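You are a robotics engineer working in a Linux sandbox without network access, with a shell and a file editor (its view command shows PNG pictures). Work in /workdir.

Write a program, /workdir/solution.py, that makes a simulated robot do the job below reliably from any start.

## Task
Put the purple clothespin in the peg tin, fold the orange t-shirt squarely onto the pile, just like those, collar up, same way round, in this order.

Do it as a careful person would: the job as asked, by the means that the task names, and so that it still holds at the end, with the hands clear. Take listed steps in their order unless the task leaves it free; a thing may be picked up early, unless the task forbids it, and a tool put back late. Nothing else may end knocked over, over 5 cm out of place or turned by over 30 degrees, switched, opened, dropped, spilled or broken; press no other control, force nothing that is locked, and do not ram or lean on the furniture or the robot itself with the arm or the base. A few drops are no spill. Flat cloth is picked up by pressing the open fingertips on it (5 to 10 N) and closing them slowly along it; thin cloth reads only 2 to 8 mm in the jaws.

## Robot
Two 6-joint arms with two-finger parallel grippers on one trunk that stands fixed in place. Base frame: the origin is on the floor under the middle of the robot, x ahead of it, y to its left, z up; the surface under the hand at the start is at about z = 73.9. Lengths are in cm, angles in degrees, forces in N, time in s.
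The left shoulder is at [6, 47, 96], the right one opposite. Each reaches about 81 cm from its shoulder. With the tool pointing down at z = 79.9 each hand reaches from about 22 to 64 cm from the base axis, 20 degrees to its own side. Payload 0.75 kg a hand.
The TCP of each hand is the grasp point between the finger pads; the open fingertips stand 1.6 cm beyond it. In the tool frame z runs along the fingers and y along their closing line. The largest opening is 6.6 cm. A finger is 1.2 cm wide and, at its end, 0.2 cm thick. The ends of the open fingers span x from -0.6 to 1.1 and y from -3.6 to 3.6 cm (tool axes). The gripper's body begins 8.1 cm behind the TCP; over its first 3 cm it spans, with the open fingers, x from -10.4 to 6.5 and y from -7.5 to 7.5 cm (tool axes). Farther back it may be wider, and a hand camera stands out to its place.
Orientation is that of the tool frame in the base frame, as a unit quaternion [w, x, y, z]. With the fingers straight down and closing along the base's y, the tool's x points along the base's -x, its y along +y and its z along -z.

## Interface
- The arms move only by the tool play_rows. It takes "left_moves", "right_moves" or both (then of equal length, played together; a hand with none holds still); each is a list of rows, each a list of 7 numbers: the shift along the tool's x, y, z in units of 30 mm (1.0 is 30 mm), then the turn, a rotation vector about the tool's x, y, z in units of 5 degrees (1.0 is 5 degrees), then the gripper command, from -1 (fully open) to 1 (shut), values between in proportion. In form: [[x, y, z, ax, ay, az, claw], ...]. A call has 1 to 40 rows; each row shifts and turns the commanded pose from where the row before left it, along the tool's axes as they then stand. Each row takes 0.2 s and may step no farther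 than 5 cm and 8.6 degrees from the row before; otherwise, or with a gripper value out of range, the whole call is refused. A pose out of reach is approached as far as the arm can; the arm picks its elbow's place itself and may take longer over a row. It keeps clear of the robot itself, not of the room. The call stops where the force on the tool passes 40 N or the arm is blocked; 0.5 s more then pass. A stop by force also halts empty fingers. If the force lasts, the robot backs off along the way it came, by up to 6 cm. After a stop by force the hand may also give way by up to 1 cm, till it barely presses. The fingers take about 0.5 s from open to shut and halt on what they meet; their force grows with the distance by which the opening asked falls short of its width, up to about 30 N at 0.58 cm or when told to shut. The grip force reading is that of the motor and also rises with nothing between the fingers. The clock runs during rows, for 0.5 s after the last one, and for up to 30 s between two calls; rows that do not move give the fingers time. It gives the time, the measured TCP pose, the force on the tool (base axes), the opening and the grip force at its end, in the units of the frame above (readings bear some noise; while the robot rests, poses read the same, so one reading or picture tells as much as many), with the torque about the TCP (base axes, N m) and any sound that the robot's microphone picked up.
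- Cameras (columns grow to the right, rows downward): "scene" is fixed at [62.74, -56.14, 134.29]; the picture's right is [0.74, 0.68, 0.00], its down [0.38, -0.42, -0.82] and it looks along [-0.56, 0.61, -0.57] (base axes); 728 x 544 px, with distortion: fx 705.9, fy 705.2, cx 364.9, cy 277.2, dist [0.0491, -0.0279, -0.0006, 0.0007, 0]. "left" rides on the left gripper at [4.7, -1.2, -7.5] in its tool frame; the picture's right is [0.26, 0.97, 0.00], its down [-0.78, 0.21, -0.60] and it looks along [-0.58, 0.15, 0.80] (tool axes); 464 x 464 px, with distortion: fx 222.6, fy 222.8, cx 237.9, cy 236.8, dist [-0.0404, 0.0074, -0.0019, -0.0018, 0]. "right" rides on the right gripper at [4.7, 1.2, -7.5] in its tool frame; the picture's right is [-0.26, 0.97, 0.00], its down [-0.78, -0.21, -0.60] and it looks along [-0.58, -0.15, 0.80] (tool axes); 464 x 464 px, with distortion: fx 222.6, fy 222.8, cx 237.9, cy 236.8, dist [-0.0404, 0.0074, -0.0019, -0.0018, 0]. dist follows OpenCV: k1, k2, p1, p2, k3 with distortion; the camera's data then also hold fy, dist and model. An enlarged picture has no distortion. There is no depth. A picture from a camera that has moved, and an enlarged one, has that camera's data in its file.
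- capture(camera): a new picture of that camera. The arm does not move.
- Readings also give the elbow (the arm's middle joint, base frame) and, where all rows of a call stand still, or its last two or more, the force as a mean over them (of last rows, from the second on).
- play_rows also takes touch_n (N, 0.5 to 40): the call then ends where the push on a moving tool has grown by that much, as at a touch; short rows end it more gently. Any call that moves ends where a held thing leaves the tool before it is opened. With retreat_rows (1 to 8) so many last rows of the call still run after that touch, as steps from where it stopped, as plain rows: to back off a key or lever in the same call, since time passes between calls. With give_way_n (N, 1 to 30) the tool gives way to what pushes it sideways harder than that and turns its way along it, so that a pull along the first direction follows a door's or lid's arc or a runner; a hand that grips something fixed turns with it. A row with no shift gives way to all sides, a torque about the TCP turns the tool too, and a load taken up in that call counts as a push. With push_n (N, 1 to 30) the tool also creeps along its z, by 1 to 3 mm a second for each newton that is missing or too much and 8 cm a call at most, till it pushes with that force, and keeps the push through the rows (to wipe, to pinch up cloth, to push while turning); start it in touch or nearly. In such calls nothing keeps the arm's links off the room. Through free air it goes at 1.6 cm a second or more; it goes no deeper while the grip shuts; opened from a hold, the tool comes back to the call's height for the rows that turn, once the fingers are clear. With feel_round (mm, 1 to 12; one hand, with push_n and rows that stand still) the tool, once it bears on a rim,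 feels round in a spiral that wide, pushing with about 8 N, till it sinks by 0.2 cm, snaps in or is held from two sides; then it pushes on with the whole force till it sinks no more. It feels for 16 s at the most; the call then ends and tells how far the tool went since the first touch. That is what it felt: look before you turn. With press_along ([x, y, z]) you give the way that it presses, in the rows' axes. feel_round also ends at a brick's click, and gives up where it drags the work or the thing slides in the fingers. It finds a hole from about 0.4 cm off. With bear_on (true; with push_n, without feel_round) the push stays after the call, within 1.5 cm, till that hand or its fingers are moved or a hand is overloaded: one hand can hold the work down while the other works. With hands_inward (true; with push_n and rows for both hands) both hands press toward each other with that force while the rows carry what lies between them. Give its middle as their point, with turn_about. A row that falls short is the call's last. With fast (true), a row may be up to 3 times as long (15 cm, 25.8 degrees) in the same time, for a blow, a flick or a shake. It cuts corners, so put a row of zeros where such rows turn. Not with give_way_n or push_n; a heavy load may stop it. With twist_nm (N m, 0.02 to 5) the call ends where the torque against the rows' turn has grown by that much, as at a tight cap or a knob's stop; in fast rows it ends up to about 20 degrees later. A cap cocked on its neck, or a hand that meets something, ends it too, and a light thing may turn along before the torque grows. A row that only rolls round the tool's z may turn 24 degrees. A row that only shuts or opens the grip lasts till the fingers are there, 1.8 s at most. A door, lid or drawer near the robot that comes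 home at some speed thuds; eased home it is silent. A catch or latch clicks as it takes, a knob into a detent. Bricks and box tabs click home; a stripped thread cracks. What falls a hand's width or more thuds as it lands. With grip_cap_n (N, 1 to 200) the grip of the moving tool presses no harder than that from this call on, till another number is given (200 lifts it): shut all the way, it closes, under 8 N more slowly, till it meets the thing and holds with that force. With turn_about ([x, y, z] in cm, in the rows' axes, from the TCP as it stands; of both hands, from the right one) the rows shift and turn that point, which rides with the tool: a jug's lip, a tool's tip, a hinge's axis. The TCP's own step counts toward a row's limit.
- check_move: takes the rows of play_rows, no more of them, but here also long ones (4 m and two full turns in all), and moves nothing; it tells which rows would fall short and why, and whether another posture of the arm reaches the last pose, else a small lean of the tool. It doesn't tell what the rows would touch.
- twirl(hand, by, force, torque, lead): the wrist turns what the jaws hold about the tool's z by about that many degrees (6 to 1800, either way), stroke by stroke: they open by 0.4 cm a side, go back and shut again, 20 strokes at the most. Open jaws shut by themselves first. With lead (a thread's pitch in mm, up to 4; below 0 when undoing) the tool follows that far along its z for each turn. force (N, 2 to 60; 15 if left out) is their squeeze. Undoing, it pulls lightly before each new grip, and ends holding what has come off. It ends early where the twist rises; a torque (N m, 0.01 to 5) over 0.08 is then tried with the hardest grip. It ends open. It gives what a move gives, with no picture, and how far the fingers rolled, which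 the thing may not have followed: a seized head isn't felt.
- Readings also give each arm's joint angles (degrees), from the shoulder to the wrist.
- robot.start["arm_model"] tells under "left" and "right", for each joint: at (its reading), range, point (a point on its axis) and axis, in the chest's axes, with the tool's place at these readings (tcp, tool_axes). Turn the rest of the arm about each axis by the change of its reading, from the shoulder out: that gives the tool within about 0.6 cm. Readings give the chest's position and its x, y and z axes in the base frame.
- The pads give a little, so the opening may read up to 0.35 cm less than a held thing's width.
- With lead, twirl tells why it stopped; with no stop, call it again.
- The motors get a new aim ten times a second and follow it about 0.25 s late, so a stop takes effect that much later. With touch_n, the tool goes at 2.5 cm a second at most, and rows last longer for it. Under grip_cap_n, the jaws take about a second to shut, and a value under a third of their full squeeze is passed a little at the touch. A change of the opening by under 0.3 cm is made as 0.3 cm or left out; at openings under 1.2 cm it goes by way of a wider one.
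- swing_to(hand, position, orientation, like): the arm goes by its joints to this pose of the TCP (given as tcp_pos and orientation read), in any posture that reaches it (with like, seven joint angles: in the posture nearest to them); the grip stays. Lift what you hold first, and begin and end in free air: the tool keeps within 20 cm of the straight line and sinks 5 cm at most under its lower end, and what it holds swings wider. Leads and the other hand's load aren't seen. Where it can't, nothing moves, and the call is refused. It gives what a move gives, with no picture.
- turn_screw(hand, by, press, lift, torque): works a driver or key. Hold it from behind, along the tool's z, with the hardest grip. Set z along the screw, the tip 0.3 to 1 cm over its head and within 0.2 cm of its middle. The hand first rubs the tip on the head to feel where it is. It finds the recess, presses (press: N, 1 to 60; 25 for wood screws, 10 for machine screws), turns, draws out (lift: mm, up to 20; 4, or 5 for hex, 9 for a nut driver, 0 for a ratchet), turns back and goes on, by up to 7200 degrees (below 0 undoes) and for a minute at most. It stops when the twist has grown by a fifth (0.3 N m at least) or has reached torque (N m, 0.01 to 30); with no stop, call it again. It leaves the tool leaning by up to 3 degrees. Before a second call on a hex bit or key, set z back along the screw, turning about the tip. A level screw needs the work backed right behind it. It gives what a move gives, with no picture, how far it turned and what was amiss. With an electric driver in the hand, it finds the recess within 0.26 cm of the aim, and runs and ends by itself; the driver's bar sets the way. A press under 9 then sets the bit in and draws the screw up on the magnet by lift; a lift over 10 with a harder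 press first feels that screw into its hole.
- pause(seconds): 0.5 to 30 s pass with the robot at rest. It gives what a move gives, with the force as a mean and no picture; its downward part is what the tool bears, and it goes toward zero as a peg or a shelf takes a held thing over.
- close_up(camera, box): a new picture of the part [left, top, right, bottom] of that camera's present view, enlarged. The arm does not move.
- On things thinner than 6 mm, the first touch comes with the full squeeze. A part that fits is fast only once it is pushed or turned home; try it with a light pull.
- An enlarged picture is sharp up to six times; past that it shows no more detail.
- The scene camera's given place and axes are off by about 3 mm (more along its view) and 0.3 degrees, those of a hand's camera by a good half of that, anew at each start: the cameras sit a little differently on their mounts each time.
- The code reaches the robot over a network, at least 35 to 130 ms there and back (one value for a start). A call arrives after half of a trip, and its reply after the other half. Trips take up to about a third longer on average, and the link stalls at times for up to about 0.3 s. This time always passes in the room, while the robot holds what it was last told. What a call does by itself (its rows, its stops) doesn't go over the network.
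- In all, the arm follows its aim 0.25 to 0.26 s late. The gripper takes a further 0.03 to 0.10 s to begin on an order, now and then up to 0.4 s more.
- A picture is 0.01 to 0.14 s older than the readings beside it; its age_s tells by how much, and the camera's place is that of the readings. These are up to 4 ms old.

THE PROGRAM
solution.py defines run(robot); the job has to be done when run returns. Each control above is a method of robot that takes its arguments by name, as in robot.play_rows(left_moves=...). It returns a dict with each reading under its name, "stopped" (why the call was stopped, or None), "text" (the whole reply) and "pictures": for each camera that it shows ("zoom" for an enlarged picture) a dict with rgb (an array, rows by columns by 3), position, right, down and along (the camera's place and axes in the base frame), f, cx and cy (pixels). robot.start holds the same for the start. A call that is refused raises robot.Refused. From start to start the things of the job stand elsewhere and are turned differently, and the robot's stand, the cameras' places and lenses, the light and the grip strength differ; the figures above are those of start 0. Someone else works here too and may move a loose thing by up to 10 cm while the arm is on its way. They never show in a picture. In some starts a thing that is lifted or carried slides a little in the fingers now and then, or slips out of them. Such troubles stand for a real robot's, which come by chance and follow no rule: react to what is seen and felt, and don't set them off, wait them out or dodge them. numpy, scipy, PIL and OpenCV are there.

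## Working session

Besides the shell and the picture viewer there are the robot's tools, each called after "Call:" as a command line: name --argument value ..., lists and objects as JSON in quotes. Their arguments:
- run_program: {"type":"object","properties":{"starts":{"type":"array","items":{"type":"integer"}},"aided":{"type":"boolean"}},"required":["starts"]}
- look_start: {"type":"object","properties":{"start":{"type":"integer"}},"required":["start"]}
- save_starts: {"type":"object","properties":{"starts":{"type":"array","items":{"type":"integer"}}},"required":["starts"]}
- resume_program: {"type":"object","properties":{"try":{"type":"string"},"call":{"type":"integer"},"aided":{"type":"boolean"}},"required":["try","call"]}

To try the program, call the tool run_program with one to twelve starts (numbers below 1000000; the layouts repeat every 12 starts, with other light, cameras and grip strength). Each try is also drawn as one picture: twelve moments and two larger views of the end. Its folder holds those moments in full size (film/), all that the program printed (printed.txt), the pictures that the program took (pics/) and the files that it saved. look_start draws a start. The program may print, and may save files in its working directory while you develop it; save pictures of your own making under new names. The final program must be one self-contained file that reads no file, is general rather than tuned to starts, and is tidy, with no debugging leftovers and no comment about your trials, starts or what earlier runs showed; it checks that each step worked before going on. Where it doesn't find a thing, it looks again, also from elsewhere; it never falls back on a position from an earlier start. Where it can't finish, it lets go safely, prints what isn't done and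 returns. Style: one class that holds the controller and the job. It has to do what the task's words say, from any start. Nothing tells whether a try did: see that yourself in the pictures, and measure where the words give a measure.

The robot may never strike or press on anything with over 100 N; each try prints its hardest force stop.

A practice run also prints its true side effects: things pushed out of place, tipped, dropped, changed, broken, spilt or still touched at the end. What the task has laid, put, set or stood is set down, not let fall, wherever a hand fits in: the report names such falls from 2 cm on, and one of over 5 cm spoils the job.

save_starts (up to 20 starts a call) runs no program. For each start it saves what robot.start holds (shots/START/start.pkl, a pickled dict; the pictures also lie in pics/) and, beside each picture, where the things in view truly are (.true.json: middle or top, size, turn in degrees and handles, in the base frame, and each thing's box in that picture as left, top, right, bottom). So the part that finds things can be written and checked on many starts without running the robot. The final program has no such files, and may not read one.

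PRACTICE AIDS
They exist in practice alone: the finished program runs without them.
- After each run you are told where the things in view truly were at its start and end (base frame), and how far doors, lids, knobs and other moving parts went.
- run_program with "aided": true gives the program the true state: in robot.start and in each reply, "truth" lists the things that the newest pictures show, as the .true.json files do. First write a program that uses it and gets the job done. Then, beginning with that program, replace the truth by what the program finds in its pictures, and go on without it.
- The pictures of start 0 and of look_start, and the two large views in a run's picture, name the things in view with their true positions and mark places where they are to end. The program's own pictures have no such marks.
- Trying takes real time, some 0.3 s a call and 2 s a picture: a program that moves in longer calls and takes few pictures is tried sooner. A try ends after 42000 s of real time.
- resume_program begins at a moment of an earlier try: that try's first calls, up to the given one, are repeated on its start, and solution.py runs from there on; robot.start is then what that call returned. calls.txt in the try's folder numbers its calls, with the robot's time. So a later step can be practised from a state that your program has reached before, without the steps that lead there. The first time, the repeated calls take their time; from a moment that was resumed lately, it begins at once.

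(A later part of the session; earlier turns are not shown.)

```bash
cd /workdir; cat src/b_ctl.py; cat src/mk.py; cat src/x_slip.py
```

```text
class Laundry:
    """The controller and the job."""

    def __init__(self, robot):
        self.robot = robot
        self.reading = robot.start
        self.aim = {hand: self.pose(hand) for hand in SIDE}
        self.gap = dict.fromkeys(SIDE, OPEN)
        self.table = 73.9       # as told, until it has been touched
        self.squint = {}        # each hand camera's angular error, in its arm's axes
        self.free = 1           # the side away from the pile
        self.tin = self.pile = self.shirt = self.packet = None

    # ------------------------------------------------------------ moving

    def pose(self, hand):
        w, x, y, z = self.reading[hand + "_orientation"]
        turn = Rotation.from_quat([x, y, z, w])
        return np.array(self.reading[hand + "_tcp_pos"], float) + TIP * turn.apply(UP), turn

    def tip(self, hand):
        return self.pose(hand)[0]

    def at(self, pose, u, v, height=0.):
        return placed(pose, (u, v)) + (self.table + height) * UP

    def holds(self, *hands, width=.08):
        gaps = [(self.reading[h + "_finger_gap"], self.reading[h + "_grasp_force"]) for h in hands]
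        return all(gap >= width and (force >= 3 or gap >= .3) for gap, force in gaps)

    def rows(self, hand, path):
        tip, turn = self.aim[hand]
        tcp, rows = tip - TIP * turn.apply(UP), []
        for tip, new_turn, gap in path:
            new_tcp = tip - TIP * new_turn.apply(UP)
            shift, twist = turn.inv().apply(new_tcp - tcp), (turn.inv() * new_turn).as_rotvec()
            rows.append(np.r_[shift / 3, np.degrees(twist) / 5, np.clip(1 - 2 * gap / OPEN, -1, 1)].tolist())
            tcp, turn = new_tcp, new_turn
        return rows

    def play(self, paths, **options):
        """Play each hand's rows of (tip, turn, gap); False if they were cut short."""
        for first in range(0, max(map(len, paths.values())), 40):
            parts = {hand: path[first:first + 40] for hand, path in paths.items()}
            moves = {hand + "_moves": self.rows(hand, part) for hand, part in parts.items()}
            self.reading = self.robot.play_rows(**moves, **options)
            lags = {hand: self.tip(hand) - part[-1][0] for hand, part in parts.items()}
            cut_short = self.reading["stopped"] or ("hand out of reach" in self.reading["text"]
                                                    and max(map(np.linalg.norm, lags.values())) > 2)
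            for hand, lag in lags.items():
                tip, turn, self.gap[hand] = parts[hand][-1]
                if cut_short:
                    tip, turn = self.pose(hand)
                elif "push_n" in options:
                    way = turn.apply(options["press_along"])
                    tip = tip + way * (lag @ way + .1 * options["push_n"])
                elif lag[2] < 0 or self.reading[hand + "_force"][2] < 2:
                    tip = tip + (lag[2] - np.clip(lag[2], -.6, .2)) * UP
                self.aim[hand] = tip, turn
            if cut_short:
                return False
        return True

    def move(self, ways, step=4., rest=0, **options):
        """Move hands together through waypoints (tip, turn, gap); what is left out stays."""
        paths = {hand: [(*self.aim[hand], self.gap[hand])] for hand in ways}
        for stops in zip(*ways.values()):
            legs, count = {}, 1
            for hand, stop in zip(ways, stops):
                last = paths[hand][-1]
                tip, turn, gap = (old if new is None else new for new, old in zip([*stop, None, None], last))
                turn = reaching(hand, tip, turn, .3)
                shift, twist = tip - last[0], (turn * last[1].inv()).as_rotvec()
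                legs[hand] = last, shift, twist, gap
                count = max(count, np.linalg.norm(shift) / step, np.degrees(np.linalg.norm(twist)) / 8.3)
            for hand, (last, shift, twist, gap) in legs.items():
                paths[hand] += [(last[0] + t * shift, Rotation.from_rotvec(t * twist) * last[1], gap)
                                for t in np.linspace(0, 1, int(np.ceil(count)) + 1)[1:]]
        return self.play({hand: path[1:] + path[-1:] * rest for hand, path in paths.items()}, **options)

    def approach(self, ways, **options):
        """Move through free air; a stretched arm that falls short is drawn in and tries again."""
        for _ in range(3):
            if self.move(ways, rest=1, **options):
                return
            self.move({h: [(self.tip(h) - 3 * heading(azimuth(h, self.tip(h))) + 3 * UP,)] for h in ways}, step=1.5)
        raise RuntimeError("a hand cannot get to the cloth")

    def settle(self, goals, axes=1., tries=2):
        """Make up for the way by which the soft joints trail their aim."""
        for _ in range(tries):
            errors = {hand: (goal - self.tip(hand)) * axes for hand, goal in goals.items()}
            ways = {hand: [(self.aim[hand][0] + .9 * error,)] for hand, error in errors.items()
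                    if .35 < np.linalg.norm(error) < 4}
            if not ways or not self.move(ways, step=1.5):
                return

    def pushing(self, hands, force):
        down = np.mean([self.aim[hand][1].inv().apply(-UP) for hand in hands], 0)
        return {"push_n": force, "press_along": (down / np.linalg.norm(down)).tolist()}

    def press(self, hands, force=5):
        """Sink until the fingertips bear on what is under them."""
        for count in [5] + [3] * 3 + [6] * 9:
            before = {hand: self.tip(hand)[2] for hand in hands}
            self.play({h: [(*self.aim[h], self.gap[h])] * count for h in hands}, **self.pushing(hands, force))
            hands = [h for h in hands if self.reading[h + "_force"][2]
                     < np.interp(before[h] - self.tip(h)[2], [.05, .2, .6], [1.5, 3.5, 4.5])]
            if not hands:
                return

    def ease_off(self, hand, clearance):
        """Rise from a press until the fingertips are just clear."""
        height = self.tip(hand)[2] + clearance
        for step in [.5] + [.3] * 7:
            self.move({hand: [(self.aim[hand][0] + step * UP,)]})
            if self.tip(hand)[2] >= height and self.reading[hand + "_force"][2] < 1.5:
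                return

    def rise(self, hands, height):
        ways = {hand: [(self.aim[hand][0] * LEVEL + (self.table + height) * UP,)] for hand in hands
                if self.aim[hand][0][2] < self.table + height - 1}
        if ways:
            self.move(ways)

    def park(self, *hands):
        self.rise(hands, 10)
        self.move({h: [(np.array([36, 38 * SIDE[h], self.table + 26]), tool(), OPEN)] for h in hands})

    def carry(self, ways, committed=None):
        """Carry cloth through the waypoints, passing over any that an arm falls short of.

        If a hand loses it before the waypoint committed, it is taken back the same way and the
        result is False; later it falls into place. Without committed, a loss ends the move.
        """
        hand, first, step = next(iter(ways)), 0, 2.5
        while first < len(ways[hand]):
            arrived = self.move({h: way[first:] for h, way in ways.items()}, step=step, rest=1)
            reached = first + np.argmin([np.linalg.norm(stop[0] - self.tip(hand)) for stop in ways[hand][first:]])
            if not self.holds(*ways):
                onward = committed is not None and reached >= committed
                if committed is not None:
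                    self.move({h: way[reached::1 if onward else -1] for h, way in ways.items()}, step=2.5)
                return onward
            if "force" not in (self.reading["stopped"] or ""):
                first = len(ways[hand]) if arrived else reached + 1
            elif step > 1:
                first, step = reached, .8
            else:
                raise RuntimeError("something is in the arm's way")
        return True

    def let_go(self, sweeps, gap=1.3):
        """Open a little and draw the fingers off the cloth along each hand's sweep."""
        self.move({hand: [(None, None, gap)] * 2 + [(self.aim[hand][0] + sweep,),
                                                    (self.aim[hand][0] + 1.15 * sweep + 4 * UP,)]
                   for hand, sweep in sweeps.items()}, step=1.3)

    # ------------------------------------------------------------ looking

    def hand_error(self, hand, tip):
        """The rotation vector in degrees by which a hand at that place truly differs from its reading."""
        return Rotation.from_euler("z", azimuth(hand, tip), degrees=True).apply(self.squint[hand])

    def picture(self, camera):
        """A new picture, with the camera's known error taken out and the doubt that remains."""
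        picture = dict(self.robot.capture(camera=camera)["pictures"][camera])
        eye = np.array(picture["position"], float)
        picture.update(position=eye, pivot=eye, doubt=(.3, .3))
        if camera in SIDE:
            picture.update(pivot=self.tip(camera), doubt=(4., .5))
        if camera in self.squint:
            tip = self.tip(camera)
            turn = Rotation.from_rotvec(np.radians(self.hand_error(camera, tip)))
            picture.update({axis: turn.apply(picture[axis]) for axis in ("right", "down", "along")},
                           position=tip + turn.apply(eye - tip), doubt=(.8, .4))
        return picture

    def view(self, camera):
        picture = self.picture(camera)
        return {**picture, **colour_masks(picture)}

    def find(self, thing, height, least, most):
        """The points of the thing's largest patch, looking from more and more places."""
        for spot in (None, (38, 38), (30, 18), (44, 52), (27, 45)):
            if spot:
                self.rise(SIDE, 14)
                self.move({hand: [(np.array([spot[0], spot[1] * side, self.table + 26]), tool(), OPEN)]
                           for hand, side in SIDE.items()}, rest=1)
            found = [patch for camera in ("scene", *SIDE)
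                     for patch in patches(self.view(camera), thing, self.table + height, least, most)]
            if found:
                return max(found, key=len)
        raise RuntimeError(f"the {thing} is nowhere to be seen")

    def look_down(self, hand, pose, height):
        tip, turn = self.at(pose, -3, 0, height), tool(pose[2] - 15 * SIDE[hand], -12, pose[2])
        self.rise([hand], 14)
        self.move({hand: [(tip, reaching(hand, tip, turn, 1.), OPEN)]}, rest=1)
        return self.view(hand)

    def survey(self):
        """Views of the middle of the table from all three cameras."""
        self.rise(SIDE, 9)
        self.move({hand: [(np.array([37, 19 * side, self.table + 25]), tool(-40 * side), OPEN)]
                   for hand, side in SIDE.items()}, rest=1)
        return [self.view(camera) for camera in (*SIDE, "scene")]

    # ------------------------------------------------------------ the clothespin

    def see_tin(self, views):
        """Update the tin's place; False if too little of it shows."""
        found = [patch for view in views for patch in patches(view, "tin", self.table + 2.5, 20, 260)]
        if not found:
            return False
        middle, _, covered, _ = fit(views, "tin", tin_outline, max(found, key=len).mean(0)[:2], [4, 4],
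                                    self.table + np.linspace(.2, TIN_HEIGHT, 3), 5)
        self.tin = np.r_[middle, 0.]
        return covered > .25

    def pick_peg(self, hand, peg):
        """Close in on the peg, looking again on the way, and lift it."""
        yaw = azimuth(hand, self.at(peg, 0, 0))
        for height in (10, 4, 4, 4):
            yaw += wrapped(peg[2] - yaw, 180)
            tip = self.at(peg, 0, 0, height)
            self.move({hand: [(tip, tool(yaw, base_lean(tip), 180), OPEN)]}, rest=1)
            found = patches(self.view(hand), "peg", self.table + .8, 2.5, 30)
            if not found:
                return False
            peg = pose_of(found[0])
            if height < 5 and np.linalg.norm(peg[:2] - tip[:2]) < 1.5 and abs(wrapped(peg[2] - yaw, 180)) < 20:
                break
        else:
            return False
        tip = self.at(peg, 0, 0, 2.5)
        self.move({hand: [(tip, tool(yaw + wrapped(peg[2] - yaw, 180), base_lean(tip), 180), 4.2)]})
        self.settle({hand: tip}, LEVEL)
        self.press([hand])
        touched = self.tip(hand)[2] - 2.1 * abs(self.pose(hand)[1].apply([0, 1, 0])[2])
        if abs(touched - self.table) < 2:
            self.table = touched - .1
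        self.ease_off(hand, .25)
        self.move({hand: [(None, None, 0.)]}, rest=5, grip_cap_n=15)
        self.rise([hand], 9)
        return self.holds(hand, width=.6)

    def set_peg_down(self, hand, tip):
        """Lower the peg till it touches and leave it; False if it is caught up too high."""
        self.move({hand: [(self.aim[hand][0] * LEVEL + (tip[2] + 2) * UP,)]}, step=1.5)
        self.settle({hand: tip}, LEVEL, 1)
        self.press([hand])
        down = self.tip(hand)[2] < tip[2] + 1.6
        if down:
            self.move({hand: [(self.aim[hand][0] + .6 * UP, None, 2.8)]}, rest=2)
        self.rise([hand], 10)
        return down

    def lay_peg_in_tin(self, hand):
        for _ in range(5):
            tip = self.at(self.tin, 0, 0, 9.5)
            self.move({hand: [(tip, tool(0, base_lean(tip), 180))]}, rest=1)
            if not self.holds(hand, width=.6):
                return False
            if not (self.see_tin([self.view(hand)]) or self.see_tin([self.view("scene")])):
                self.move({hand: [(np.array([34, tip[1], self.table + 28]), tool(0, 15, 180))]}, rest=1)
                self.see_tin([self.view(hand), self.view("scene")])
            elif np.linalg.norm(self.tin[:2] - tip[:2]) < 2.5:
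                tip = self.at(self.tin, 0, 0, 6.5)
                self.move({hand: [(tip,)]})
                self.settle({hand: tip}, LEVEL)
                if self.holds(hand, width=.6) and self.set_peg_down(hand, self.at(self.tin, 0, 0, .4)):
                    return True
        raise RuntimeError("the clothespin does not go into the tin")

    def pass_peg_on(self, hand):
        """Lay the peg lightly where the other hand reaches it; gives its pose, or None if it was lost."""
        between = np.array([36., 0., self.table + 1.2])
        self.move({hand: [(between + 6 * UP, tool())]})
        held = self.holds(hand, width=.6)
        if held:
            self.move({hand: [(between,)]}, step=1.5)
            self.settle({hand: between}, tries=1)
            self.move({hand: [(None, None, 2.8)]}, rest=2)
        self.park(hand)
        return between * LEVEL if held else None

    def put_peg_away(self):
        self.tin = np.r_[self.find("tin", 2.5, 30, 260).mean(0)[:2], 0.]
        tin_hand, passed = HAND[1 if self.tin[1] > 0 else -1], None
        for _ in range(8):
            peg, passed = pose_of(self.find("peg", .8, 2.5, 30)) if passed is None else passed, None
            if np.linalg.norm(peg[:2] - self.tin[:2]) < TIN_RADIUS - 1:
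                return
            near = np.linalg.norm(peg[:2] - SHOULDER[tin_hand][:2]) < 59
            hand = tin_hand if near or peg[1] * SIDE[tin_hand] > 0 else HAND[-SIDE[tin_hand]]
            if self.tip(HAND[-SIDE[hand]])[1] * SIDE[hand] > -35:
                self.park(HAND[-SIDE[hand]])
            if not self.pick_peg(hand, peg):
                self.move({hand: [(self.aim[hand][0] * LEVEL + (self.table + 22) * UP, None, OPEN)]}, rest=1)
            elif hand != tin_hand:
                passed = self.pass_peg_on(hand)
            elif self.lay_peg_in_tin(hand):
                view = self.view(hand)
                self.see_tin([view])
                if all(np.linalg.norm(patch.mean(0)[:2] - self.tin[:2]) < TIN_RADIUS - 1
                       for patch in patches(view, "peg", self.table + 1.2, 1.5, 30)):
                    return
        raise RuntimeError("the clothespin could not be carried to the tin")

"""mk.py final | mk.py dev [LAST] | mk.py RUN STAGE [LAST]"""
import sys,pickle,base64,os
a=sys.argv[1:]; S=''.join(open('/workdir/src/'+f).read() for f in('a_head.py','b_ctl.py','c_job.py'))
open('/workdir/src/core.py','w').write(S)
if a[0]!='final':
    S+=open('/workdir/src/d_dev.py').read()
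    if a[0]=='dev': S+=f"BASE=0;FIRST=0;LAST={a[1] if a[1:] else 99};STATE=None\n"
    else:
        n,st=pickle.load(open(f'/workdir/runs/{a[0]}/states.pkl','rb'))[int(a[1])]; print('resume at call',n)
        S+=f"BASE={n};FIRST={a[1]};LAST={a[2] if a[2:] else 99};STATE={base64.b64encode(st)!r}\n"
    if os.environ.get('X'): S+=open('/workdir/src/'+os.environ['X']).read()
open('/workdir/solution.py','w').write(S); compile(S,'s','exec')
import os
_play = Dev.play
def play(self, paths, **o):
    f = sys._getframe(1); names = []
    while f: names.append(f.f_code.co_name); f = f.f_back
    stage = max(STATES)
    if stage not in G: G[stage] = [0, CASES.get(int(os.getcwd().split("start")[-1].split("_")[0]), {}).get(stage)]
    if names[0] == "move" and names[1] in ("carry", "lay_collar_over", "tow_round") and G[stage][1]:
        G[stage][0] += 1; n, hand, share = G[stage][1]
        if G[stage][0] == n:
            log("INJECT", stage, n, hand, share)
            _play(self, {h: p[:max(1, int(len(p) * share))] for h, p in paths.items()}, **o)
            tip, turn = self.aim[hand]; back = tip - 1.5 * turn.apply(UP) + (stage == 5) * np.array([0, -4., 0])
            _play(self, {hand: [(tip, turn, 3)] * 3 + [(back + (stage > 3) * z * UP, turn, g) for z, g in ((0, 3), (2, 3), (4, 3), (4, 3), (4, 0), (4, 0), (4, 0))]})
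            self.robot.capture(camera="scene")
            self.reading = {**self.reading, "stopped": "the held thing left the tool"}
            for h in paths: self.aim[h] = self.pose(h)
            return False
    return _play(self, paths, **o)
Dev.play = play
G = {}
L, R = "left", "right"
CASES = {36005: {1: (1, L, .75)}, 853121: {1: (1, L, .9)}, 333329: {1: (1, L, .6)}, 141029: {1: (1, L, .99)}, 655373: {1: (1, R, .9)}, 314410: {1: (1, L, .85), 2: (1, R, .95)},
         868806: {5: (1, R, .3)}, 249607: {5: (1, R, .6)}, 577208: {5: (1, R, .8)}, 751204: {5: (1, R, .7)}}
```

```bash
cd /workdir; python3 src/mk.py final; cp -r src keep/src_069; cp solution.py keep/final_069_untested.py; cat src/a_head.py; cat src/d_dev.py; ls runs | tail -12
```

```text
"""Put the purple clothespin in the peg tin, then fold the orange t-shirt onto the pile.

Lengths are in cm and angles in degrees. A hand's place is that of its fingertips. A flat
thing's pose is (x, y, yaw); in its own axes u runs towards the collar and v to the left.
"""
import cv2
import numpy as np
from scipy.optimize import least_squares
from scipy.spatial.transform import Rotation

SIDE = {"left": 1, "right": -1}
HAND = {1: "left", -1: "right"}
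SHOULDER = {hand: np.array([6., 47. * side, 96.]) for hand, side in SIDE.items()}
DOWN = Rotation.from_matrix(np.diag([-1., 1., -1.]))
UP = np.array([0., 0., 1.])
LEVEL = np.array([1., 1., 0.])
TIP = 1.6                                   # from the TCP to the fingertips
OPEN = 6.6
UPPER_ARM, FOREARM, WRIST = 30.6, 29.9, 21.6
FLAT_SIDE = [(0, 16.65), (26.5, 16.65), (24.9, 20.3), (34.4, 25.5), (40.8, 14)]
COLLAR = [(43.8, 6.6), (45, 5.3), (43.5, 0), (45, -5.3), (43.8, -6.6)]
NECK = 43.5                                 # from the hem to the back of the collar
PILE_LENGTH, PILE_WIDTH, PILE_HEIGHT = 21.4, 18.9, 4.1
PACKET_EDGE = np.array([.8, 1.8])           # heights at which a folded shirt's outline shows
CORNERS = np.array([(-1, 1), (1, 1), (1, -1), (-1, -1)])
TIN_RADIUS, TIN_HEIGHT = 5.15, 4.
LEANING_ROOM = 22.                          # what a gripper at a shoulder takes up beside the neck


# ---------------------------------------------------------------- geometry

def heading(angle):
    return np.array([np.cos(np.radians(angle)), np.sin(np.radians(angle)), 0.])


def angle_of(vector):
    return np.degrees(np.arctan2(vector[1], vector[0]))


def wrapped(angle, period=360.):
    return (angle + period / 2) % period - period / 2


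def placed(pose, points):
    """Points (u, v) of a flat thing in the base frame, at height 0."""
    axes = np.array([heading(pose[2]), heading(pose[2] + 90)])
    return np.asarray(points, float) @ axes + [pose[0], pose[1], 0.]


def pose_of(points):
    """The middle of the points and the heading of their long axis."""
    middle = points.mean(0)
    return np.r_[middle[:2], angle_of(np.linalg.svd(points - middle, full_matrices=False)[2][0])]


def shirt_outline(shape):
    """shape: the hem's pose, then a side and its half widths at hem and shoulder per fold."""
    sides = {1: FLAT_SIDE, -1: FLAT_SIDE}
    for side, at_hem, at_shoulder in np.reshape(shape[3:], (-1, 3)):
        sides[round(side)] = [(0, at_hem), (46.3 - .38 * at_shoulder, at_shoulder)]
    return placed(shape, sides[1] + COLLAR + [(u, -v) for u, v in sides[-1][::-1]])


def packet_outline(shape):
    """shape: the pose of a folded shirt's middle, its length up to the neck, and its width."""
    end, edge = shape[3] / 2, shape[4] / 2
    collar = [(u - NECK + end, v) for u, v in COLLAR]
    return placed(shape, [(-end, edge), (end - .7, edge), *collar, (end - .7, -edge), (-end, -edge)])


def skewed_outline(shape):
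    """shape: a folded shirt's corners, from the fold's left end round by the collar."""
    corners = np.c_[np.reshape(shape, (4, 2)), np.zeros(4)]
    top = *(corners[1, :2] + corners[2, :2]) / 2, angle_of(corners[1] - corners[2]) - 90
    return np.vstack([corners[:2], placed(top, np.subtract(COLLAR, (NECK - .7, 0))), corners[2:]])


def tin_outline(middle):
    return np.array([[*middle, 0.] + TIN_RADIUS * heading(a) for a in range(0, 360, 20)])


def outside(points, outline):
    """Level distance of the points from an outline, negative within it."""
    a = outline[:, :2]
    edge = np.roll(a, -1, 0) - a
    d = points[:, None, :2] - a
    along = np.clip((d * edge).sum(-1) / (edge * edge).sum(-1), 0, 1)
    distance = np.linalg.norm(d - along[..., None] * edge, axis=-1).min(1)
    spans = (d[..., 1] >= 0) != (d[..., 1] >= edge[:, 1])
    before = (d[..., 0] * edge[:, 1] < d[..., 1] * edge[:, 0]) == (edge[:, 1] > 0)
    return np.where((spans & before).sum(1) % 2, -distance, distance)


def curve(start, start_heading, end, end_heading, count):
    """Points and headings along a smooth curve between two level poses."""
    t = np.linspace(0, 1, count + 1)[1:, None]
    chord = end - start
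    a, b = (np.linalg.norm(chord) * heading(h) for h in (start_heading, end_heading))
    c2, c3 = 3 * chord - 2 * a - b, a + b - 2 * chord
    return start + a * t + c2 * t**2 + c3 * t**3, angle_of((a + 2 * c2 * t + 3 * c3 * t**2).T)


def slack(lift):
    """How far an edge of cloth comes inward when it is lifted that high."""
    return .115 * lift**1.5


def leaned(turn, lean, toward):
    """The orientation with its fingers swung by lean toward that heading."""
    return Rotation.from_rotvec(np.radians(lean) * heading(toward - 90)) * turn


def tool(yaw=0., lean=0., toward=0.):
    """Fingers down, the camera looking along yaw and the jaws closing across it."""
    return leaned(Rotation.from_euler("z", yaw, degrees=True) * DOWN, lean, toward)


def azimuth(hand, tip):
    return angle_of(tip - SHOULDER[hand])


def spare_reach(hand, tip, turn):
    wrist = tip - WRIST * turn.apply(UP) - SHOULDER[hand]
    out, up = np.hypot(wrist[0], wrist[1]), wrist[2]
    lowest = np.radians(10.)
    if np.arctan2(up, out) > lowest:
        return UPPER_ARM + FOREARM - np.hypot(out, up)
    return FOREARM - np.hypot(max(out - UPPER_ARM * np.cos(lowest), 0), up - UPPER_ARM * np.sin(lowest))


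def reaching(hand, tip, turn, spare=.6, toward=None):
    """The orientation, leaned as far as the arm needs to get there, while that helps."""
    step = leaned(Rotation.identity(), .5, azimuth(hand, tip) if toward is None else toward)
    while spare_reach(hand, tip, turn) < min(spare, spare_reach(hand, tip, step * turn) - .01):
        turn = step * turn
    return turn


def base_lean(tip):
    """How far the fingers must point back for the gripper to clear the robot's base."""
    return np.clip((27. - tip[0]) * 5, 0, 28)


# ---------------------------------------------------------------- pictures

def lens(picture):
    matrix = np.array([[picture["f"], 0, picture["cx"]],
                       [0, picture.get("fy", picture["f"]), picture["cy"]], [0, 0, 1.]])
    return matrix, np.array(picture.get("dist", np.zeros(5)), float)


def axes_of(picture):
    return np.array([picture["right"], picture["down"], picture["along"]], float)


def sample(picture, image, points):
    """What the image shows at a grid of points; 0 where they are out of view."""
    local = (points - picture["position"]) @ axes_of(picture).T
    x, y = (local[..., i] / np.maximum(local[..., 2], 1e-3) for i in (0, 1))
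    matrix, (k1, k2, p1, p2, k3) = lens(picture)
    r = np.minimum(x * x + y * y, 3)
    gain = 1 + k1 * r + k2 * r**2 + k3 * r**3
    column = matrix[0, 0] * (x * gain + 2 * p1 * x * y + p2 * (r + 2 * x * x)) + matrix[0, 2]
    row = matrix[1, 1] * (y * gain + p1 * (r + 2 * y * y) + 2 * p2 * x * y) + matrix[1, 2]
    column, row = (np.where(r < 3, c, -9).astype(np.float32) for c in (column, row))
    return cv2.remap(image, column, row, cv2.INTER_LINEAR)


def table_grid(height, step):
    x, y = np.mgrid[18:78:step, -72:72:step]
    return np.dstack([x, y, np.full_like(x, height)])


def morphed(mask, operation, size):
    return cv2.morphologyEx(mask.astype(np.uint8), operation, np.ones((size, size), np.uint8))


def colour_masks(picture):
    """The picture's pixels sorted by their tint against that of the table."""
    logs = np.log(cv2.GaussianBlur(picture["rgb"].astype(np.float32), (0, 0), .8) + 6)
    seen = sample(picture, logs, table_grid(74., .5)).reshape(-1, 3)
    seen = seen[seen.min(1) > 1]
    if not len(seen):
        seen = logs.reshape(-1, 3)
    pale = seen.min(1)
    logs -= np.median(seen[pale > np.percentile(pale, 95) - .25], 0)
    red, blue, light = logs[..., 0] - logs[..., 1], logs[..., 2] - logs[..., 1], logs.max(-1)
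    strong = red[(red > .33) & (light > -.5)]
    orange = red > .68 * (np.median(strong) if len(strong) > 200 else .45)
    teal = blue > .25 * red + .07
    masks = {"shirt": (orange & (blue < 0) & (light > -1.1)) | ((blue < -.5) & (light > -.15)),
             "peg": (blue > .2) & (red > .03) & (light > -1.) | (blue > .34) & (red > .08),
             "tin": (red < -.13) & ~teal,
             "pile": (red < -.28) & teal,
             "dark": morphed((light < -.8) & (abs(red) < .17), cv2.MORPH_OPEN, 5),
             "plain": morphed((light > -.8) & (abs(red) < .15) & (abs(blue) < .2), cv2.MORPH_OPEN, 3)}
    return {name: mask.astype(np.uint8) for name, mask in masks.items()}


def patches(view, thing, height, least, most):
    """The thing's colour patches of that area in cm², largest first, as points at that height."""
    step = .2
    grid = table_grid(height, step)
    mask = sample(view, view[thing] * 255, grid) > 127
    count, labels = cv2.connectedComponents(morphed(mask, cv2.MORPH_DILATE, 13))
    found = [grid[mask & (labels == i)] for i in range(1, count)]
    return sorted((p for p in found if least <= len(p) * step**2 <= most), key=len, reverse=True)


def border_rays(view, thing):
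    """Rays through the thing's border, leaving out specks and where an arm or the frame cuts it."""
    contours, _ = cv2.findContours(morphed(view[thing], cv2.MORPH_OPEN, 3),
                                   cv2.RETR_EXTERNAL, cv2.CHAIN_APPROX_NONE)
    ground = view["plain"] | view["pile"] if thing == "shirt" else view["plain"]
    free = morphed(ground, cv2.MORPH_DILATE, 9) > morphed(view["dark"], cv2.MORPH_DILATE, 9)
    free[:3] = free[-3:] = free[:, :3] = free[:, -3:] = False
    speck = .06 * max(map(cv2.contourArea, contours), default=0)
    pixels = [p for c in contours if len(c) > 50 and cv2.contourArea(c) > speck for p in c[:, 0] if free[p[1], p[0]]]
    if not pixels:
        return np.zeros((0, 3))
    flat = cv2.undistortPoints(np.array(pixels, float)[:, None], *lens(view))[:, 0]
    rays = np.c_[flat, np.ones(len(flat))] @ axes_of(view)
    return rays[rays[:, 2] < -.2]


def hits(eye, rays, height):
    return eye + rays * ((height - eye[2]) / rays[:, 2:])


def fit(views, thing, outline, guess, spread, heights, window=13., least_x=0.):
    """Fit outline(shape) to the thing's border, allowing each camera its own small error.

    Gives the shape, each camera's angular error, the share of the outline that was seen,
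    and the share of the border that lies well outside the outline.
    """
    guess, size = np.array(guess, float), len(guess)
    borders = []
    for view in views:
        rays = border_rays(view, thing)
        points = hits(view["position"], rays, np.mean(heights))
        near = (abs(outside(points, outline(guess))) < window) & (points[:, 0] > least_x)
        _, spaced = np.unique(np.round(points[near, :2] / .8), axis=0, return_index=True)
        borders.append(rays[near][spaced])

    def seen(x):
        layers = [[] for _ in heights]
        for view, rays, error in zip(views, borders, x[size:].reshape(-1, 6)):
            turn = Rotation.from_rotvec(np.radians(error[:3])).as_matrix()
            eye = view["pivot"] + turn @ (view["position"] - view["pivot"]) + error[3:]
            for layer, height in zip(layers, heights):
                layer.append(hits(eye, rays @ turn.T, height))
        points = np.array([np.vstack(layer) for layer in layers])
        misses = np.array([outside(layer, outline(x[:size])) for layer in points])
        return points[misses.argmin(0), np.arange(points.shape[1])], misses.min(0)

    def residuals(x, scale):
        misses = seen(x)[1]
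        return np.r_[np.sign(misses) * scale * np.sqrt(np.log1p((misses / scale)**2)) / .6, (x - prior) / doubt]

    x = prior = np.r_[guess, np.zeros(6 * len(views))]
    doubt = np.concatenate([spread] + [np.repeat(view["doubt"], 3) for view in views])
    for scale in (4., .6):
        x = least_squares(residuals, x, args=(scale,), x_scale=doubt, max_nfev=20).x
    points, misses = seen(x)
    if len(points) < 8:
        return guess, np.zeros((len(views), 3)), 0., 0.
    corners = outline(x[:size])
    rim = np.vstack([np.linspace(a, b, int(np.linalg.norm(b - a)) + 1, endpoint=False)
                     for a, b in zip(corners, np.roll(corners, -1, 0))])
    covered = np.linalg.norm((rim[rim[:, 0] > least_x, None] - points)[..., :2], axis=-1).min(1) < 1.3
    return x[:size], x[size:].reshape(-1, 6)[:, :3], covered.mean(), (misses > 2.5).mean()


def landmark_shift(picture, outline, at, search, window=3.2, step=.1):
    """How far the cloth's outline round a landmark lies from its expected place, and whether it matches."""
    n, k = int((window + search) / step), int(window / step)
    a, b = np.mgrid[-n:n + 1, -n:n + 1] * step
    image = sample(picture, picture["rgb"], at + np.dstack([a, b, 0 * a]))
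    logs, light = np.log(image.astype(np.float32) + 6), image.max(-1)
    redness = cv2.GaussianBlur(logs[..., 0] - .7 * logs[..., 1] - .3 * logs[..., 2], (0, 0), 1)
    lit = light >= .5 * np.percentile(light, 90)
    low, high = np.percentile(redness[lit], [8, 92]).clip(0)    # the pile and the tin count as table
    cloth = (redness > low + max(.17, .45 * (high - low))) & (light > 45)
    label = np.where(cloth, 1., -1. * morphed(lit | cloth, cv2.MORPH_ERODE, 5)).astype(np.float32)
    disc = np.hypot(a, b)[n - k:n + k + 1, n - k:n + k + 1] <= window
    known = cv2.matchTemplate(abs(label), disc.astype(np.float32), cv2.TM_CCORR)
    scores = []
    for yaw in (0, -5, 5, -10, 10):
        corners = Rotation.from_euler("z", yaw, degrees=True).apply(outline - at)[:, 1::-1] / step + k
        inside = cv2.fillPoly(np.zeros(disc.shape, np.uint8), [np.round(corners * 16).astype(np.int32)], 1, shift=4)
        match = cv2.matchTemplate(label, ((inside * 2. - 1) * disc).astype(np.float32), cv2.TM_CCORR)
        scores.append((match - .85 * known) / disc.sum() - .001 * abs(yaw))
    best, i, j = np.unravel_index(np.argmax(scores - .003 * (a * a + b * b)[k:-k, k:-k]), np.shape(scores))
    shown = cloth[i:i + 2 * k + 1, j:j + 2 * k + 1][disc].mean()
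    return np.array([i - n + k, j - n + k, 0]) * step, scores[best][i, j] > .03 and shown > .04



# ---- development wrapper
import pickle, sys, time, base64, builtins, traceback
np.set_printoptions(suppress=True, precision=1, linewidth=250)
LOG = []; RAW = []
def log(*a): LOG.append(' '.join(' '.join(str(x) for x in a).split()))
def print(*a): log("PRINT", *a); builtins.print(*a)
_fit, _lm = fit, landmark_shift
def slim(v): return {k: (cv2.imencode(".jpg", v[k], [1, 97, cv2.IMWRITE_JPEG_SAMPLING_FACTOR, 0x111111])[1] if k == "rgb" else v[k]) for k in v if k not in ("shirt", "peg", "tin", "pile", "dark", "plain")}
def fit(views, thing, outline, guess, *a, **kw):
    r = _fit(views, thing, outline, guess, *a, **kw); log("FIT", thing, r[0], f"cov {r[2]:.2f} out {r[3]:.2f}", "guess", np.array(guess, float)[:3])
    RAW.append(("fit", dict(views=[slim(v) for v in views], thing=thing, outline=outline.__name__, guess=guess, args=a, kw=kw, res=r))); return r
def landmark_shift(p, outline, at, *a):
    r = _lm(p, outline, at, *a); log("LM", r[0][:2], "" if r[1] else "NOMATCH"); RAW.append(("lm", dict(p=slim(p), outline=outline, at=at, args=a, res=r))); return r
class Spy:
    def __init__(s, robot): s.r = robot; s.start = robot.start; s.Refused = robot.Refused; s.n = BASE; s.job = None; s.t0 = time.time(); s.seen = {}
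    def __getattr__(s, name):
        def call(**k):
            f = sys._getframe(1); names = []
            while f and f.f_code.co_name != "work": names.append(f.f_code.co_name); f = f.f_back
            names = [n for n in names if n not in ("play", "move", "<listcomp>", "<genexpr>", "go", "view", "picture")]
            r = getattr(s.r, name)(**k); s.n += 1; RAW.append((s.n, {a: b for a, b in r.items() if a != 'pictures'} | ({'pic': slim(r['pictures'][k['camera']])} if name == 'capture' else {})))
            t = f"{s.n} {'<'.join(names[:2])} {k.get('camera', '')} t={r.get('time_s', '')} {r.get('stopped') or ''}"
            if name == "play_rows":
                s.job.reading = r
                for h in SIDE:
                    if h + "_moves" in k:
                        p, R = s.job.pose(h); t += f" | {h[0]} {p} d={p - s.job.ends[h]} l={np.degrees(np.arccos(min(1, -R.apply(UP)[2]))):.0f} F={np.round(r[h + '_force']).astype(int)} g={r[h + '_finger_gap']}/{r[h + '_grasp_force']:.0f}"
                t += "".join(" !! " + x[:5] + x[51:130] for x in r["text"].split("\n") if "out of reach" in x)
                t += " ".join(x for x in r["text"].split("\n") if "sound" in x.lower() or "heard" in x)
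            log(t)
            for x in r.get("truth", []):
                if x["name"] == "orange t-shirt": d = f"mid {x['centre']} own {np.array(x['own_corners'])} neck {x['neck']} top {x['top_z']} Q {np.array(x['corners'])}"
                elif "centre" in x and "yaw" in x: d = f"{x['centre']} {x['yaw']}"
                else: continue
                key = x["name"] + (str(x["foot_top_z"][1] - x["foot_top_z"][0] > 2.25) if "folded" in x["name"] else "")
                if s.seen.get(key) != d: s.seen[key] = d; log("TRUE", x["name"], d)
            return r
        return call
class Dev(Laundry):
    def play(self, paths, **o):
        self.ends = {h: p[-1][0] for h, p in paths.items()}
        return super().play(paths, **o)
    def steps(self):
        def wrap(i, f):
            def go():
                STATES[i] = (self.robot.n, pickle.dumps({k: v for k, v in self.__dict__.items() if k not in ("robot", "ends")} | {"reading": {k: v for k, v in self.reading.items() if k not in ("pictures", "truth", "arm_model")}, "aim": {h: (a[0], a[1].as_quat()) for h, a in self.aim.items()}}))
                log("STAGE", i, f.__name__, "call", self.robot.n, "table", round(self.table, 2), "squint", *self.squint.values(), f"w={time.time() - self.robot.t0:.0f}"); f()
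            return go
        return [(n, wrap(i, f)) for i, (n, f) in enumerate(super().steps())][FIRST:LAST + 1]
STATES = {}
def run(robot):
    spy = Spy(robot); state = STATE and pickle.loads(base64.b64decode(STATE))
    if state: spy.start = state["reading"]
    job = spy.job = Dev(spy)
    if state: job.__dict__.update(state); job.aim = {h: (a[0], Rotation.from_quat(a[1])) for h, a in job.aim.items()}
    try: job.work()
    except Exception: print(traceback.format_exc()[-600:])
    finally:
        open("log.txt", "w").write("\n".join(LOG) + "\n"); pickle.dump(RAW, open("raw.pkl", "wb")); pickle.dump(STATES, open("states.pkl", "wb"))
068_start655373
068_start853121
069_start141029
069_start249607
069_start314410
069_start333329
069_start36005
069_start577208
069_start655373
069_start751204
069_start853121
069_start868806
```

```bash
cd /workdir; for s in 577208 751204; do echo == $s; awk '/INJECT/{p=1} p' runs/069_start$s/log.txt | grep -E "INJECT|FIT|TRUE|STAGE|PRINT|drag" | cut -c1-200 | head -40; done
```

```text
== 577208
INJECT 5 1 right 0.8
TRUE orange t-shirt mid [55.1, -28.8, 81.3] own [[ 61.6 -27.6 78.7] [ 59.8 -29.5 81.1] [ 58. -27.2 78.3] [ 57. -30.5 83.6]] neck [65.8, -31.2, 78.2] top 89.9 Q [[ 62.6 -37.9 82.6] [ 67.7 -26.7 75.8] [
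TRUE orange t-shirt mid [54.7, -28.9, 78.5] own [[ 61.8 -27.3 77.7] [ 59.7 -29.2 79.2] [ 58. -26.7 76.9] [ 56.9 -30.8 79.4]] neck [66.3, -30.8, 77.7] top 84.2 Q [[ 64.4 -37.4 79.5] [ 68.3 -26.7 74.4] 
STAGE 6 square_up call 205 table 73.97 squint [4.9 2.9 2.2] [-2.9 -3.1 0.6] w=1795
FIT shirt [ 45.2 -21.3 70.1 -34.3 46.8 -35.7 45. -44.4] cov 0.52 out 0.05 guess [ 44.8 -26.3 65.1]
213 approach<drag t=285.2 | r [ 45. -32.2 81.6] d=[0.9 0.2 0.7] l=2 F=[1 0 0] g=2.18/0
214 press<drag t=286.8 | r [ 45.1 -32.2 80.3] d=[ 1. 0.2 -1.1] l=2 F=[0 0 1] g=2.18/0
TRUE orange t-shirt mid [54.7, -28.9, 78.5] own [[ 61.8 -27.3 77.7] [ 59.7 -29.2 79.2] [ 58. -26.7 76.9] [ 56.9 -30.8 79.4]] neck [66.3, -30.8, 77.7] top 84.2 Q [[ 64.4 -37.4 79.5] [ 68.3 -26.7 74.4] 
215 press<drag t=288.0 | r [ 45.1 -32.1 79.6] d=[ 1. 0.3 -0.2] l=2 F=[0 0 1] g=2.18/0
TRUE orange t-shirt mid [54.7, -28.9, 78.4] own [[ 61.8 -27.3 77.7] [ 59.7 -29.2 79.2] [ 58. -26.7 76.9] [ 56.9 -30.8 79.4]] neck [66.3, -30.8, 77.7] top 84.2 Q [[ 64.4 -37.4 79.5] [ 68.3 -26.7 74.4] 
216 press<drag t=289.2 | r [ 45.2 -32.1 78.9] d=[ 1.1 0.3 -0.2] l=3 F=[0 1 4] g=2.18/0
TRUE orange t-shirt mid [54.7, -28.9, 78.4] own [[ 61.8 -27.3 77.7] [ 59.7 -29.2 79.2] [ 58. -26.7 76.9] [ 56.9 -30.8 79.4]] neck [66.3, -30.8, 77.7] top 84.2 Q [[ 64.4 -37.4 79.5] [ 68.3 -26.7 74.4] 
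217 press<drag t=290.4 | r [ 45.3 -32.1 78.8] d=[1.2 0.4 0.4] l=3 F=[-1 1 5] g=2.18/0
TRUE orange t-shirt mid [54.7, -28.9, 78.4] own [[ 61.8 -27.3 77.7] [ 59.7 -29.2 79.2] [ 58. -26.7 76.9] [ 56.9 -30.8 79.4]] neck [66.3, -30.8, 77.7] top 84.1 Q [[ 64.4 -37.4 79.5] [ 68.3 -26.7 74.4] 
218 drag<square_up t=294.4 | r [ 63.9 -34.9 78.9] d=[0.4 0.9 0.5] l=1 F=[-7 0 2] g=2.18/0
TRUE orange t-shirt mid [66.9, -29.5, 78.0] own [[ 69.4 -26.4 75.3] [ 69.9 -28.1 75.1] [ 66.1 -27.3 75.4] [ 70. -30.6 77.1]] neck [71.5, -28.9, 74.0] top 82.7 Q [[ 64.4 -39. 78.6] [ 76. -32.1 75.4] [ 
TRUE orange t-shirt mid [66.8, -29.4, 78.0] own [[ 69.4 -26.3 75.2] [ 69.8 -28.1 75.1] [ 66. -27.3 75.4] [ 69.9 -30.5 77.1]] neck [71.5, -28.9, 74.0] top 82.7 Q [[ 63.4 -39.2 80. ] [ 76. -32.1 75.5] [
FIT shirt [ 45.2 -25.7 74.3 -40.8 72.7 -23.8 40.3 -38.6] cov 0.31 out 0.08 guess [ 44.8 -26.3 65.1]
PRINT Stopped because the t-shirt does not lie folded on the pile. Not done: making it smooth and square there
== 751204
INJECT 5 1 right 0.7
TRUE orange t-shirt mid [47.6, -31.1, 79.6] own [[ 53.7 -27.7 76.9] [ 54.8 -31.4 81.6] [ 49. -30.6 76.9] [ 52.8 -30.3 83.3]] neck [57.6, -31.6, 79.3] top 88.9 Q [[ 44.1 -41.5 82.1] [ 59. -33.8 82.6] [
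TRUE orange t-shirt mid [48.3, -31.4, 76.5] own [[ 54.4 -27.5 74.8] [ 55.6 -31.5 75.1] [ 49.8 -31.5 74. ] [ 53.9 -29.7 77.2]] neck [58.6, -28.8, 75.4] top 83.2 Q [[ 43.3 -41.8 79.9] [ 60.7 -33.7 77.8]
FIT shirt [ 47.9 -31.5 23.4 20. 15.2] cov 0.99 out 0.00 guess [ 45.2 -32.6 20. ]
TRUE orange t-shirt mid [48.3, -31.5, 76.5] own [[ 54.4 -27.5 74.8] [ 55.6 -31.5 75.1] [ 49.8 -31.5 74. ] [ 53.9 -29.7 77.2]] neck [58.6, -28.8, 75.4] top 83.1 Q [[ 43.4 -41.8 79.7] [ 60.7 -33.7 77.7]
TRUE folded child t-shirt [49.1, -44.4, 76.6] -74.0
TRUE orange t-shirt mid [48.3, -31.5, 76.5] own [[ 54.4 -27.5 74.8] [ 55.6 -31.5 75.1] [ 49.8 -31.5 74. ] [ 53.9 -29.8 77.2]] neck [58.6, -28.8, 75.4] top 83.1 Q [[ 43.4 -41.8 79.6] [ 60.7 -33.8 77.7]
TRUE orange t-shirt mid [46.4, -28.5, 76.5] own [[ 52.3 -24.2 74.7] [ 53.6 -28. 75.2] [ 47.9 -28.5 74. ] [ 51.8 -26.3 77.4]] neck [56.5, -25.1, 75.6] top 83.0 Q [[ 41.8 -39. 79.5] [ 58.8 -30.1 77.7] [
TRUE folded child t-shirt [47.8, -41.1, 76.5] -70.0
TRUE folded child t-shirt [47.6, -40.5, 74.6] -72.0
TRUE orange t-shirt mid [46.4, -28.5, 76.5] own [[ 52.3 -24.2 74.7] [ 53.6 -27.9 75.3] [ 47.9 -28.5 74. ] [ 51.8 -26.2 77.4]] neck [56.5, -25.1, 75.6] top 83.1 Q [[ 41.7 -38.9 79.8] [ 58.8 -30. 77.8] 
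TRUE folded child t-shirt [47.8, -41.1, 76.7] -70.0
TRUE orange t-shirt mid [47.1, -29.8, 75.7] own [[ 52.4 -24.3 74.9] [ 55. -29.2 74.5] [ 48.1 -28.5 74. ] [ 52.9 -29.5 77.3]] neck [57.0, -25.5, 75.3] top 81.5 Q [[ 42.3 -40.2 80. ] [ 60.6 -31.1 74.5] 
TRUE folded child t-shirt [48.5, -45.4, 76.7] -85.0
TRUE folded child t-shirt [48.5, -44.6, 74.6] -86.0
FIT shirt [ 46.8 -30.1 27.1 20.1 17.5] cov 0.96 out 0.00 guess [ 47.9 -31.5 23.4]
TRUE orange t-shirt mid [47.1, -29.9, 75.7] own [[ 52.4 -24.3 74.9] [ 55. -29.2 74.5] [ 48.1 -28.5 74. ] [ 52.9 -29.5 77.3]] neck [57.0, -25.5, 75.3] top 81.3 Q [[ 42.3 -40.3 79.8] [ 60.6 -31.1 74.5] 
TRUE folded child t-shirt [48.5, -45.4, 76.6] -84.0
TRUE orange t-shirt mid [45.5, -27.5, 75.7] own [[ 51. -22.2 74.9] [ 53.3 -26.7 74.7] [ 46.6 -26.4 74.1] [ 51. -26.7 77.4]] neck [55.4, -22.6, 75.3] top 81.2 Q [[ 40.3 -37.5 79.8] [ 58.7 -28.4 74.9] [
TRUE folded child t-shirt [47.3, -42.2, 76.5] -78.0
TRUE folded child t-shirt [47.2, -41.1, 74.6] -80.0
TRUE orange t-shirt mid [45.5, -27.4, 75.7] own [[ 50.9 -22.1 74.9] [ 53.3 -26.7 74.6] [ 46.6 -26.3 74.1] [ 51. -26.6 77.4]] neck [55.3, -22.6, 75.3] top 81.3 Q [[ 40.5 -37.5 79.9] [ 58.8 -28.6 74.9] 
TRUE folded child t-shirt [47.3, -42.2, 76.7] -78.0
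TRUE orange t-shirt mid [45.6, -27.9, 75.3] own [[ 51. -22.1 74.9] [ 53.8 -27.4 74.6] [ 46.6 -26.4 74.1] [ 51.6 -27.8 76.9]] neck [55.6, -23.4, 75.4] top 80.2 Q [[ 40.6 -38.5 78.9] [ 59.4 -29.9 74.3] 
TRUE folded child t-shirt [48.0, -46.4, 76.7] -94.0
TRUE folded child t-shirt [47.6, -45.8, 74.6] -94.0
FIT shirt [ 45.4 -28. 26.7 20.2 17.7] cov 0.91 out 0.00 guess [ 46.8 -30.1 27.1]
220 approach<drag t=271.9 | r [ 44.3 -23.3 76.6] d=[1.2 0.2 0.3] l=2 F=[1 0 2] g=2.15/0
221 press<drag t=273.5 | r [ 44.3 -23.3 75.2] d=[ 1.2 0.2 -1.2] l=2 F=[0 0 1] g=2.15/0
TRUE orange t-shirt mid [45.6, -27.9, 75.3] own [[ 50.9 -22.1 74.9] [ 53.8 -27.4 74.6] [ 46.6 -26.4 74. ] [ 51.6 -27.8 76.9]] neck [55.6, -23.4, 75.4] top 80.2 Q [[ 40.6 -38.5 78.9] [ 59.4 -29.9 74.3]
222 press<drag t=274.7 | r [ 44.4 -23.3 74.5] d=[ 1.2 0.3 -0.2] l=2 F=[-1 -1 4] g=2.17/0
TRUE orange t-shirt mid [45.7, -27.9, 75.2] own [[ 50.9 -22.1 74.9] [ 53.8 -27.4 74.6] [ 46.6 -26.4 74. ] [ 51.6 -27.7 76.8]] neck [55.6, -23.4, 75.4] top 80.2 Q [[ 40.6 -38.5 78.9] [ 59.4 -29.9 74.3]
223 press<drag t=275.9 | r [ 44.4 -23.2 74.5] d=[1.3 0.3 0.5] l=2 F=[-1 0 5] g=2.17/0
TRUE orange t-shirt mid [45.7, -27.9, 75.2] own [[ 50.9 -22.1 74.9] [ 53.8 -27.4 74.6] [ 46.6 -26.4 74. ] [ 51.6 -27.7 76.8]] neck [55.7, -23.4, 75.4] top 80.2 Q [[ 40.6 -38.5 78.9] [ 59.4 -29.9 74.3]
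224 drag<stack_packet t=278.8 | r [ 39.9 -11.6 74.4] d=[ 1.6 -0.5 0.4] l=2 F=[-2 -3 4] g=2.16/0
TRUE orange t-shirt mid [41.1, -16.5, 74.9] own [[ 46.4 -10.5 74.9] [ 49.3 -16.6 74.6] [ 42. -14.8 74. ] [ 47. -16.5 76.7]] neck [51.5, -12.3, 74.7] top 77.4 Q [[ 35.9 -28.8 76.6] [ 54.8 -19.6 74.5] [
TRUE orange t-shirt mid [41.0, -16.6, 74.9] own [[ 46.3 -10.4 74.9] [ 49.2 -16.5 74.5] [ 41.9 -14.9 74.1] [ 47. -16.7 76.6]] neck [51.4, -12.3, 74.8] top 77.5 Q [[ 35.8 -29.1 76.2] [ 54.8 -19.7 74.3] 
FIT shirt [ 40.6 -16.6 25.6 20.3 18.1] cov 0.98 out 0.00 guess [ 39.9 -17.2 26.7]
TRUE orange t-shirt mid [40.9, -16.5, 75.0] own [[ 46.3 -10.4 74.9] [ 49.1 -16.1 74.7] [ 41.9 -14.8 74.1] [ 47. -16.5 76.7]] neck [51.3, -12.1, 74.8] top 77.6 Q [[ 36.1 -29. 76. ] [ 54.5 -19.8 74.1] [
TRUE orange t-shirt mid [41.0, -16.7, 74.9] own [[ 46.4 -10.9 75. ] [ 48.8 -16.1 74.8] [ 41.9 -14.7 74. ] [ 46.9 -17.7 76.2]] neck [51.4, -13.0, 75.3] top 77.9 Q [[ 36.4 -29. 75.8] [ 54.1 -20.4 73.9] 
```

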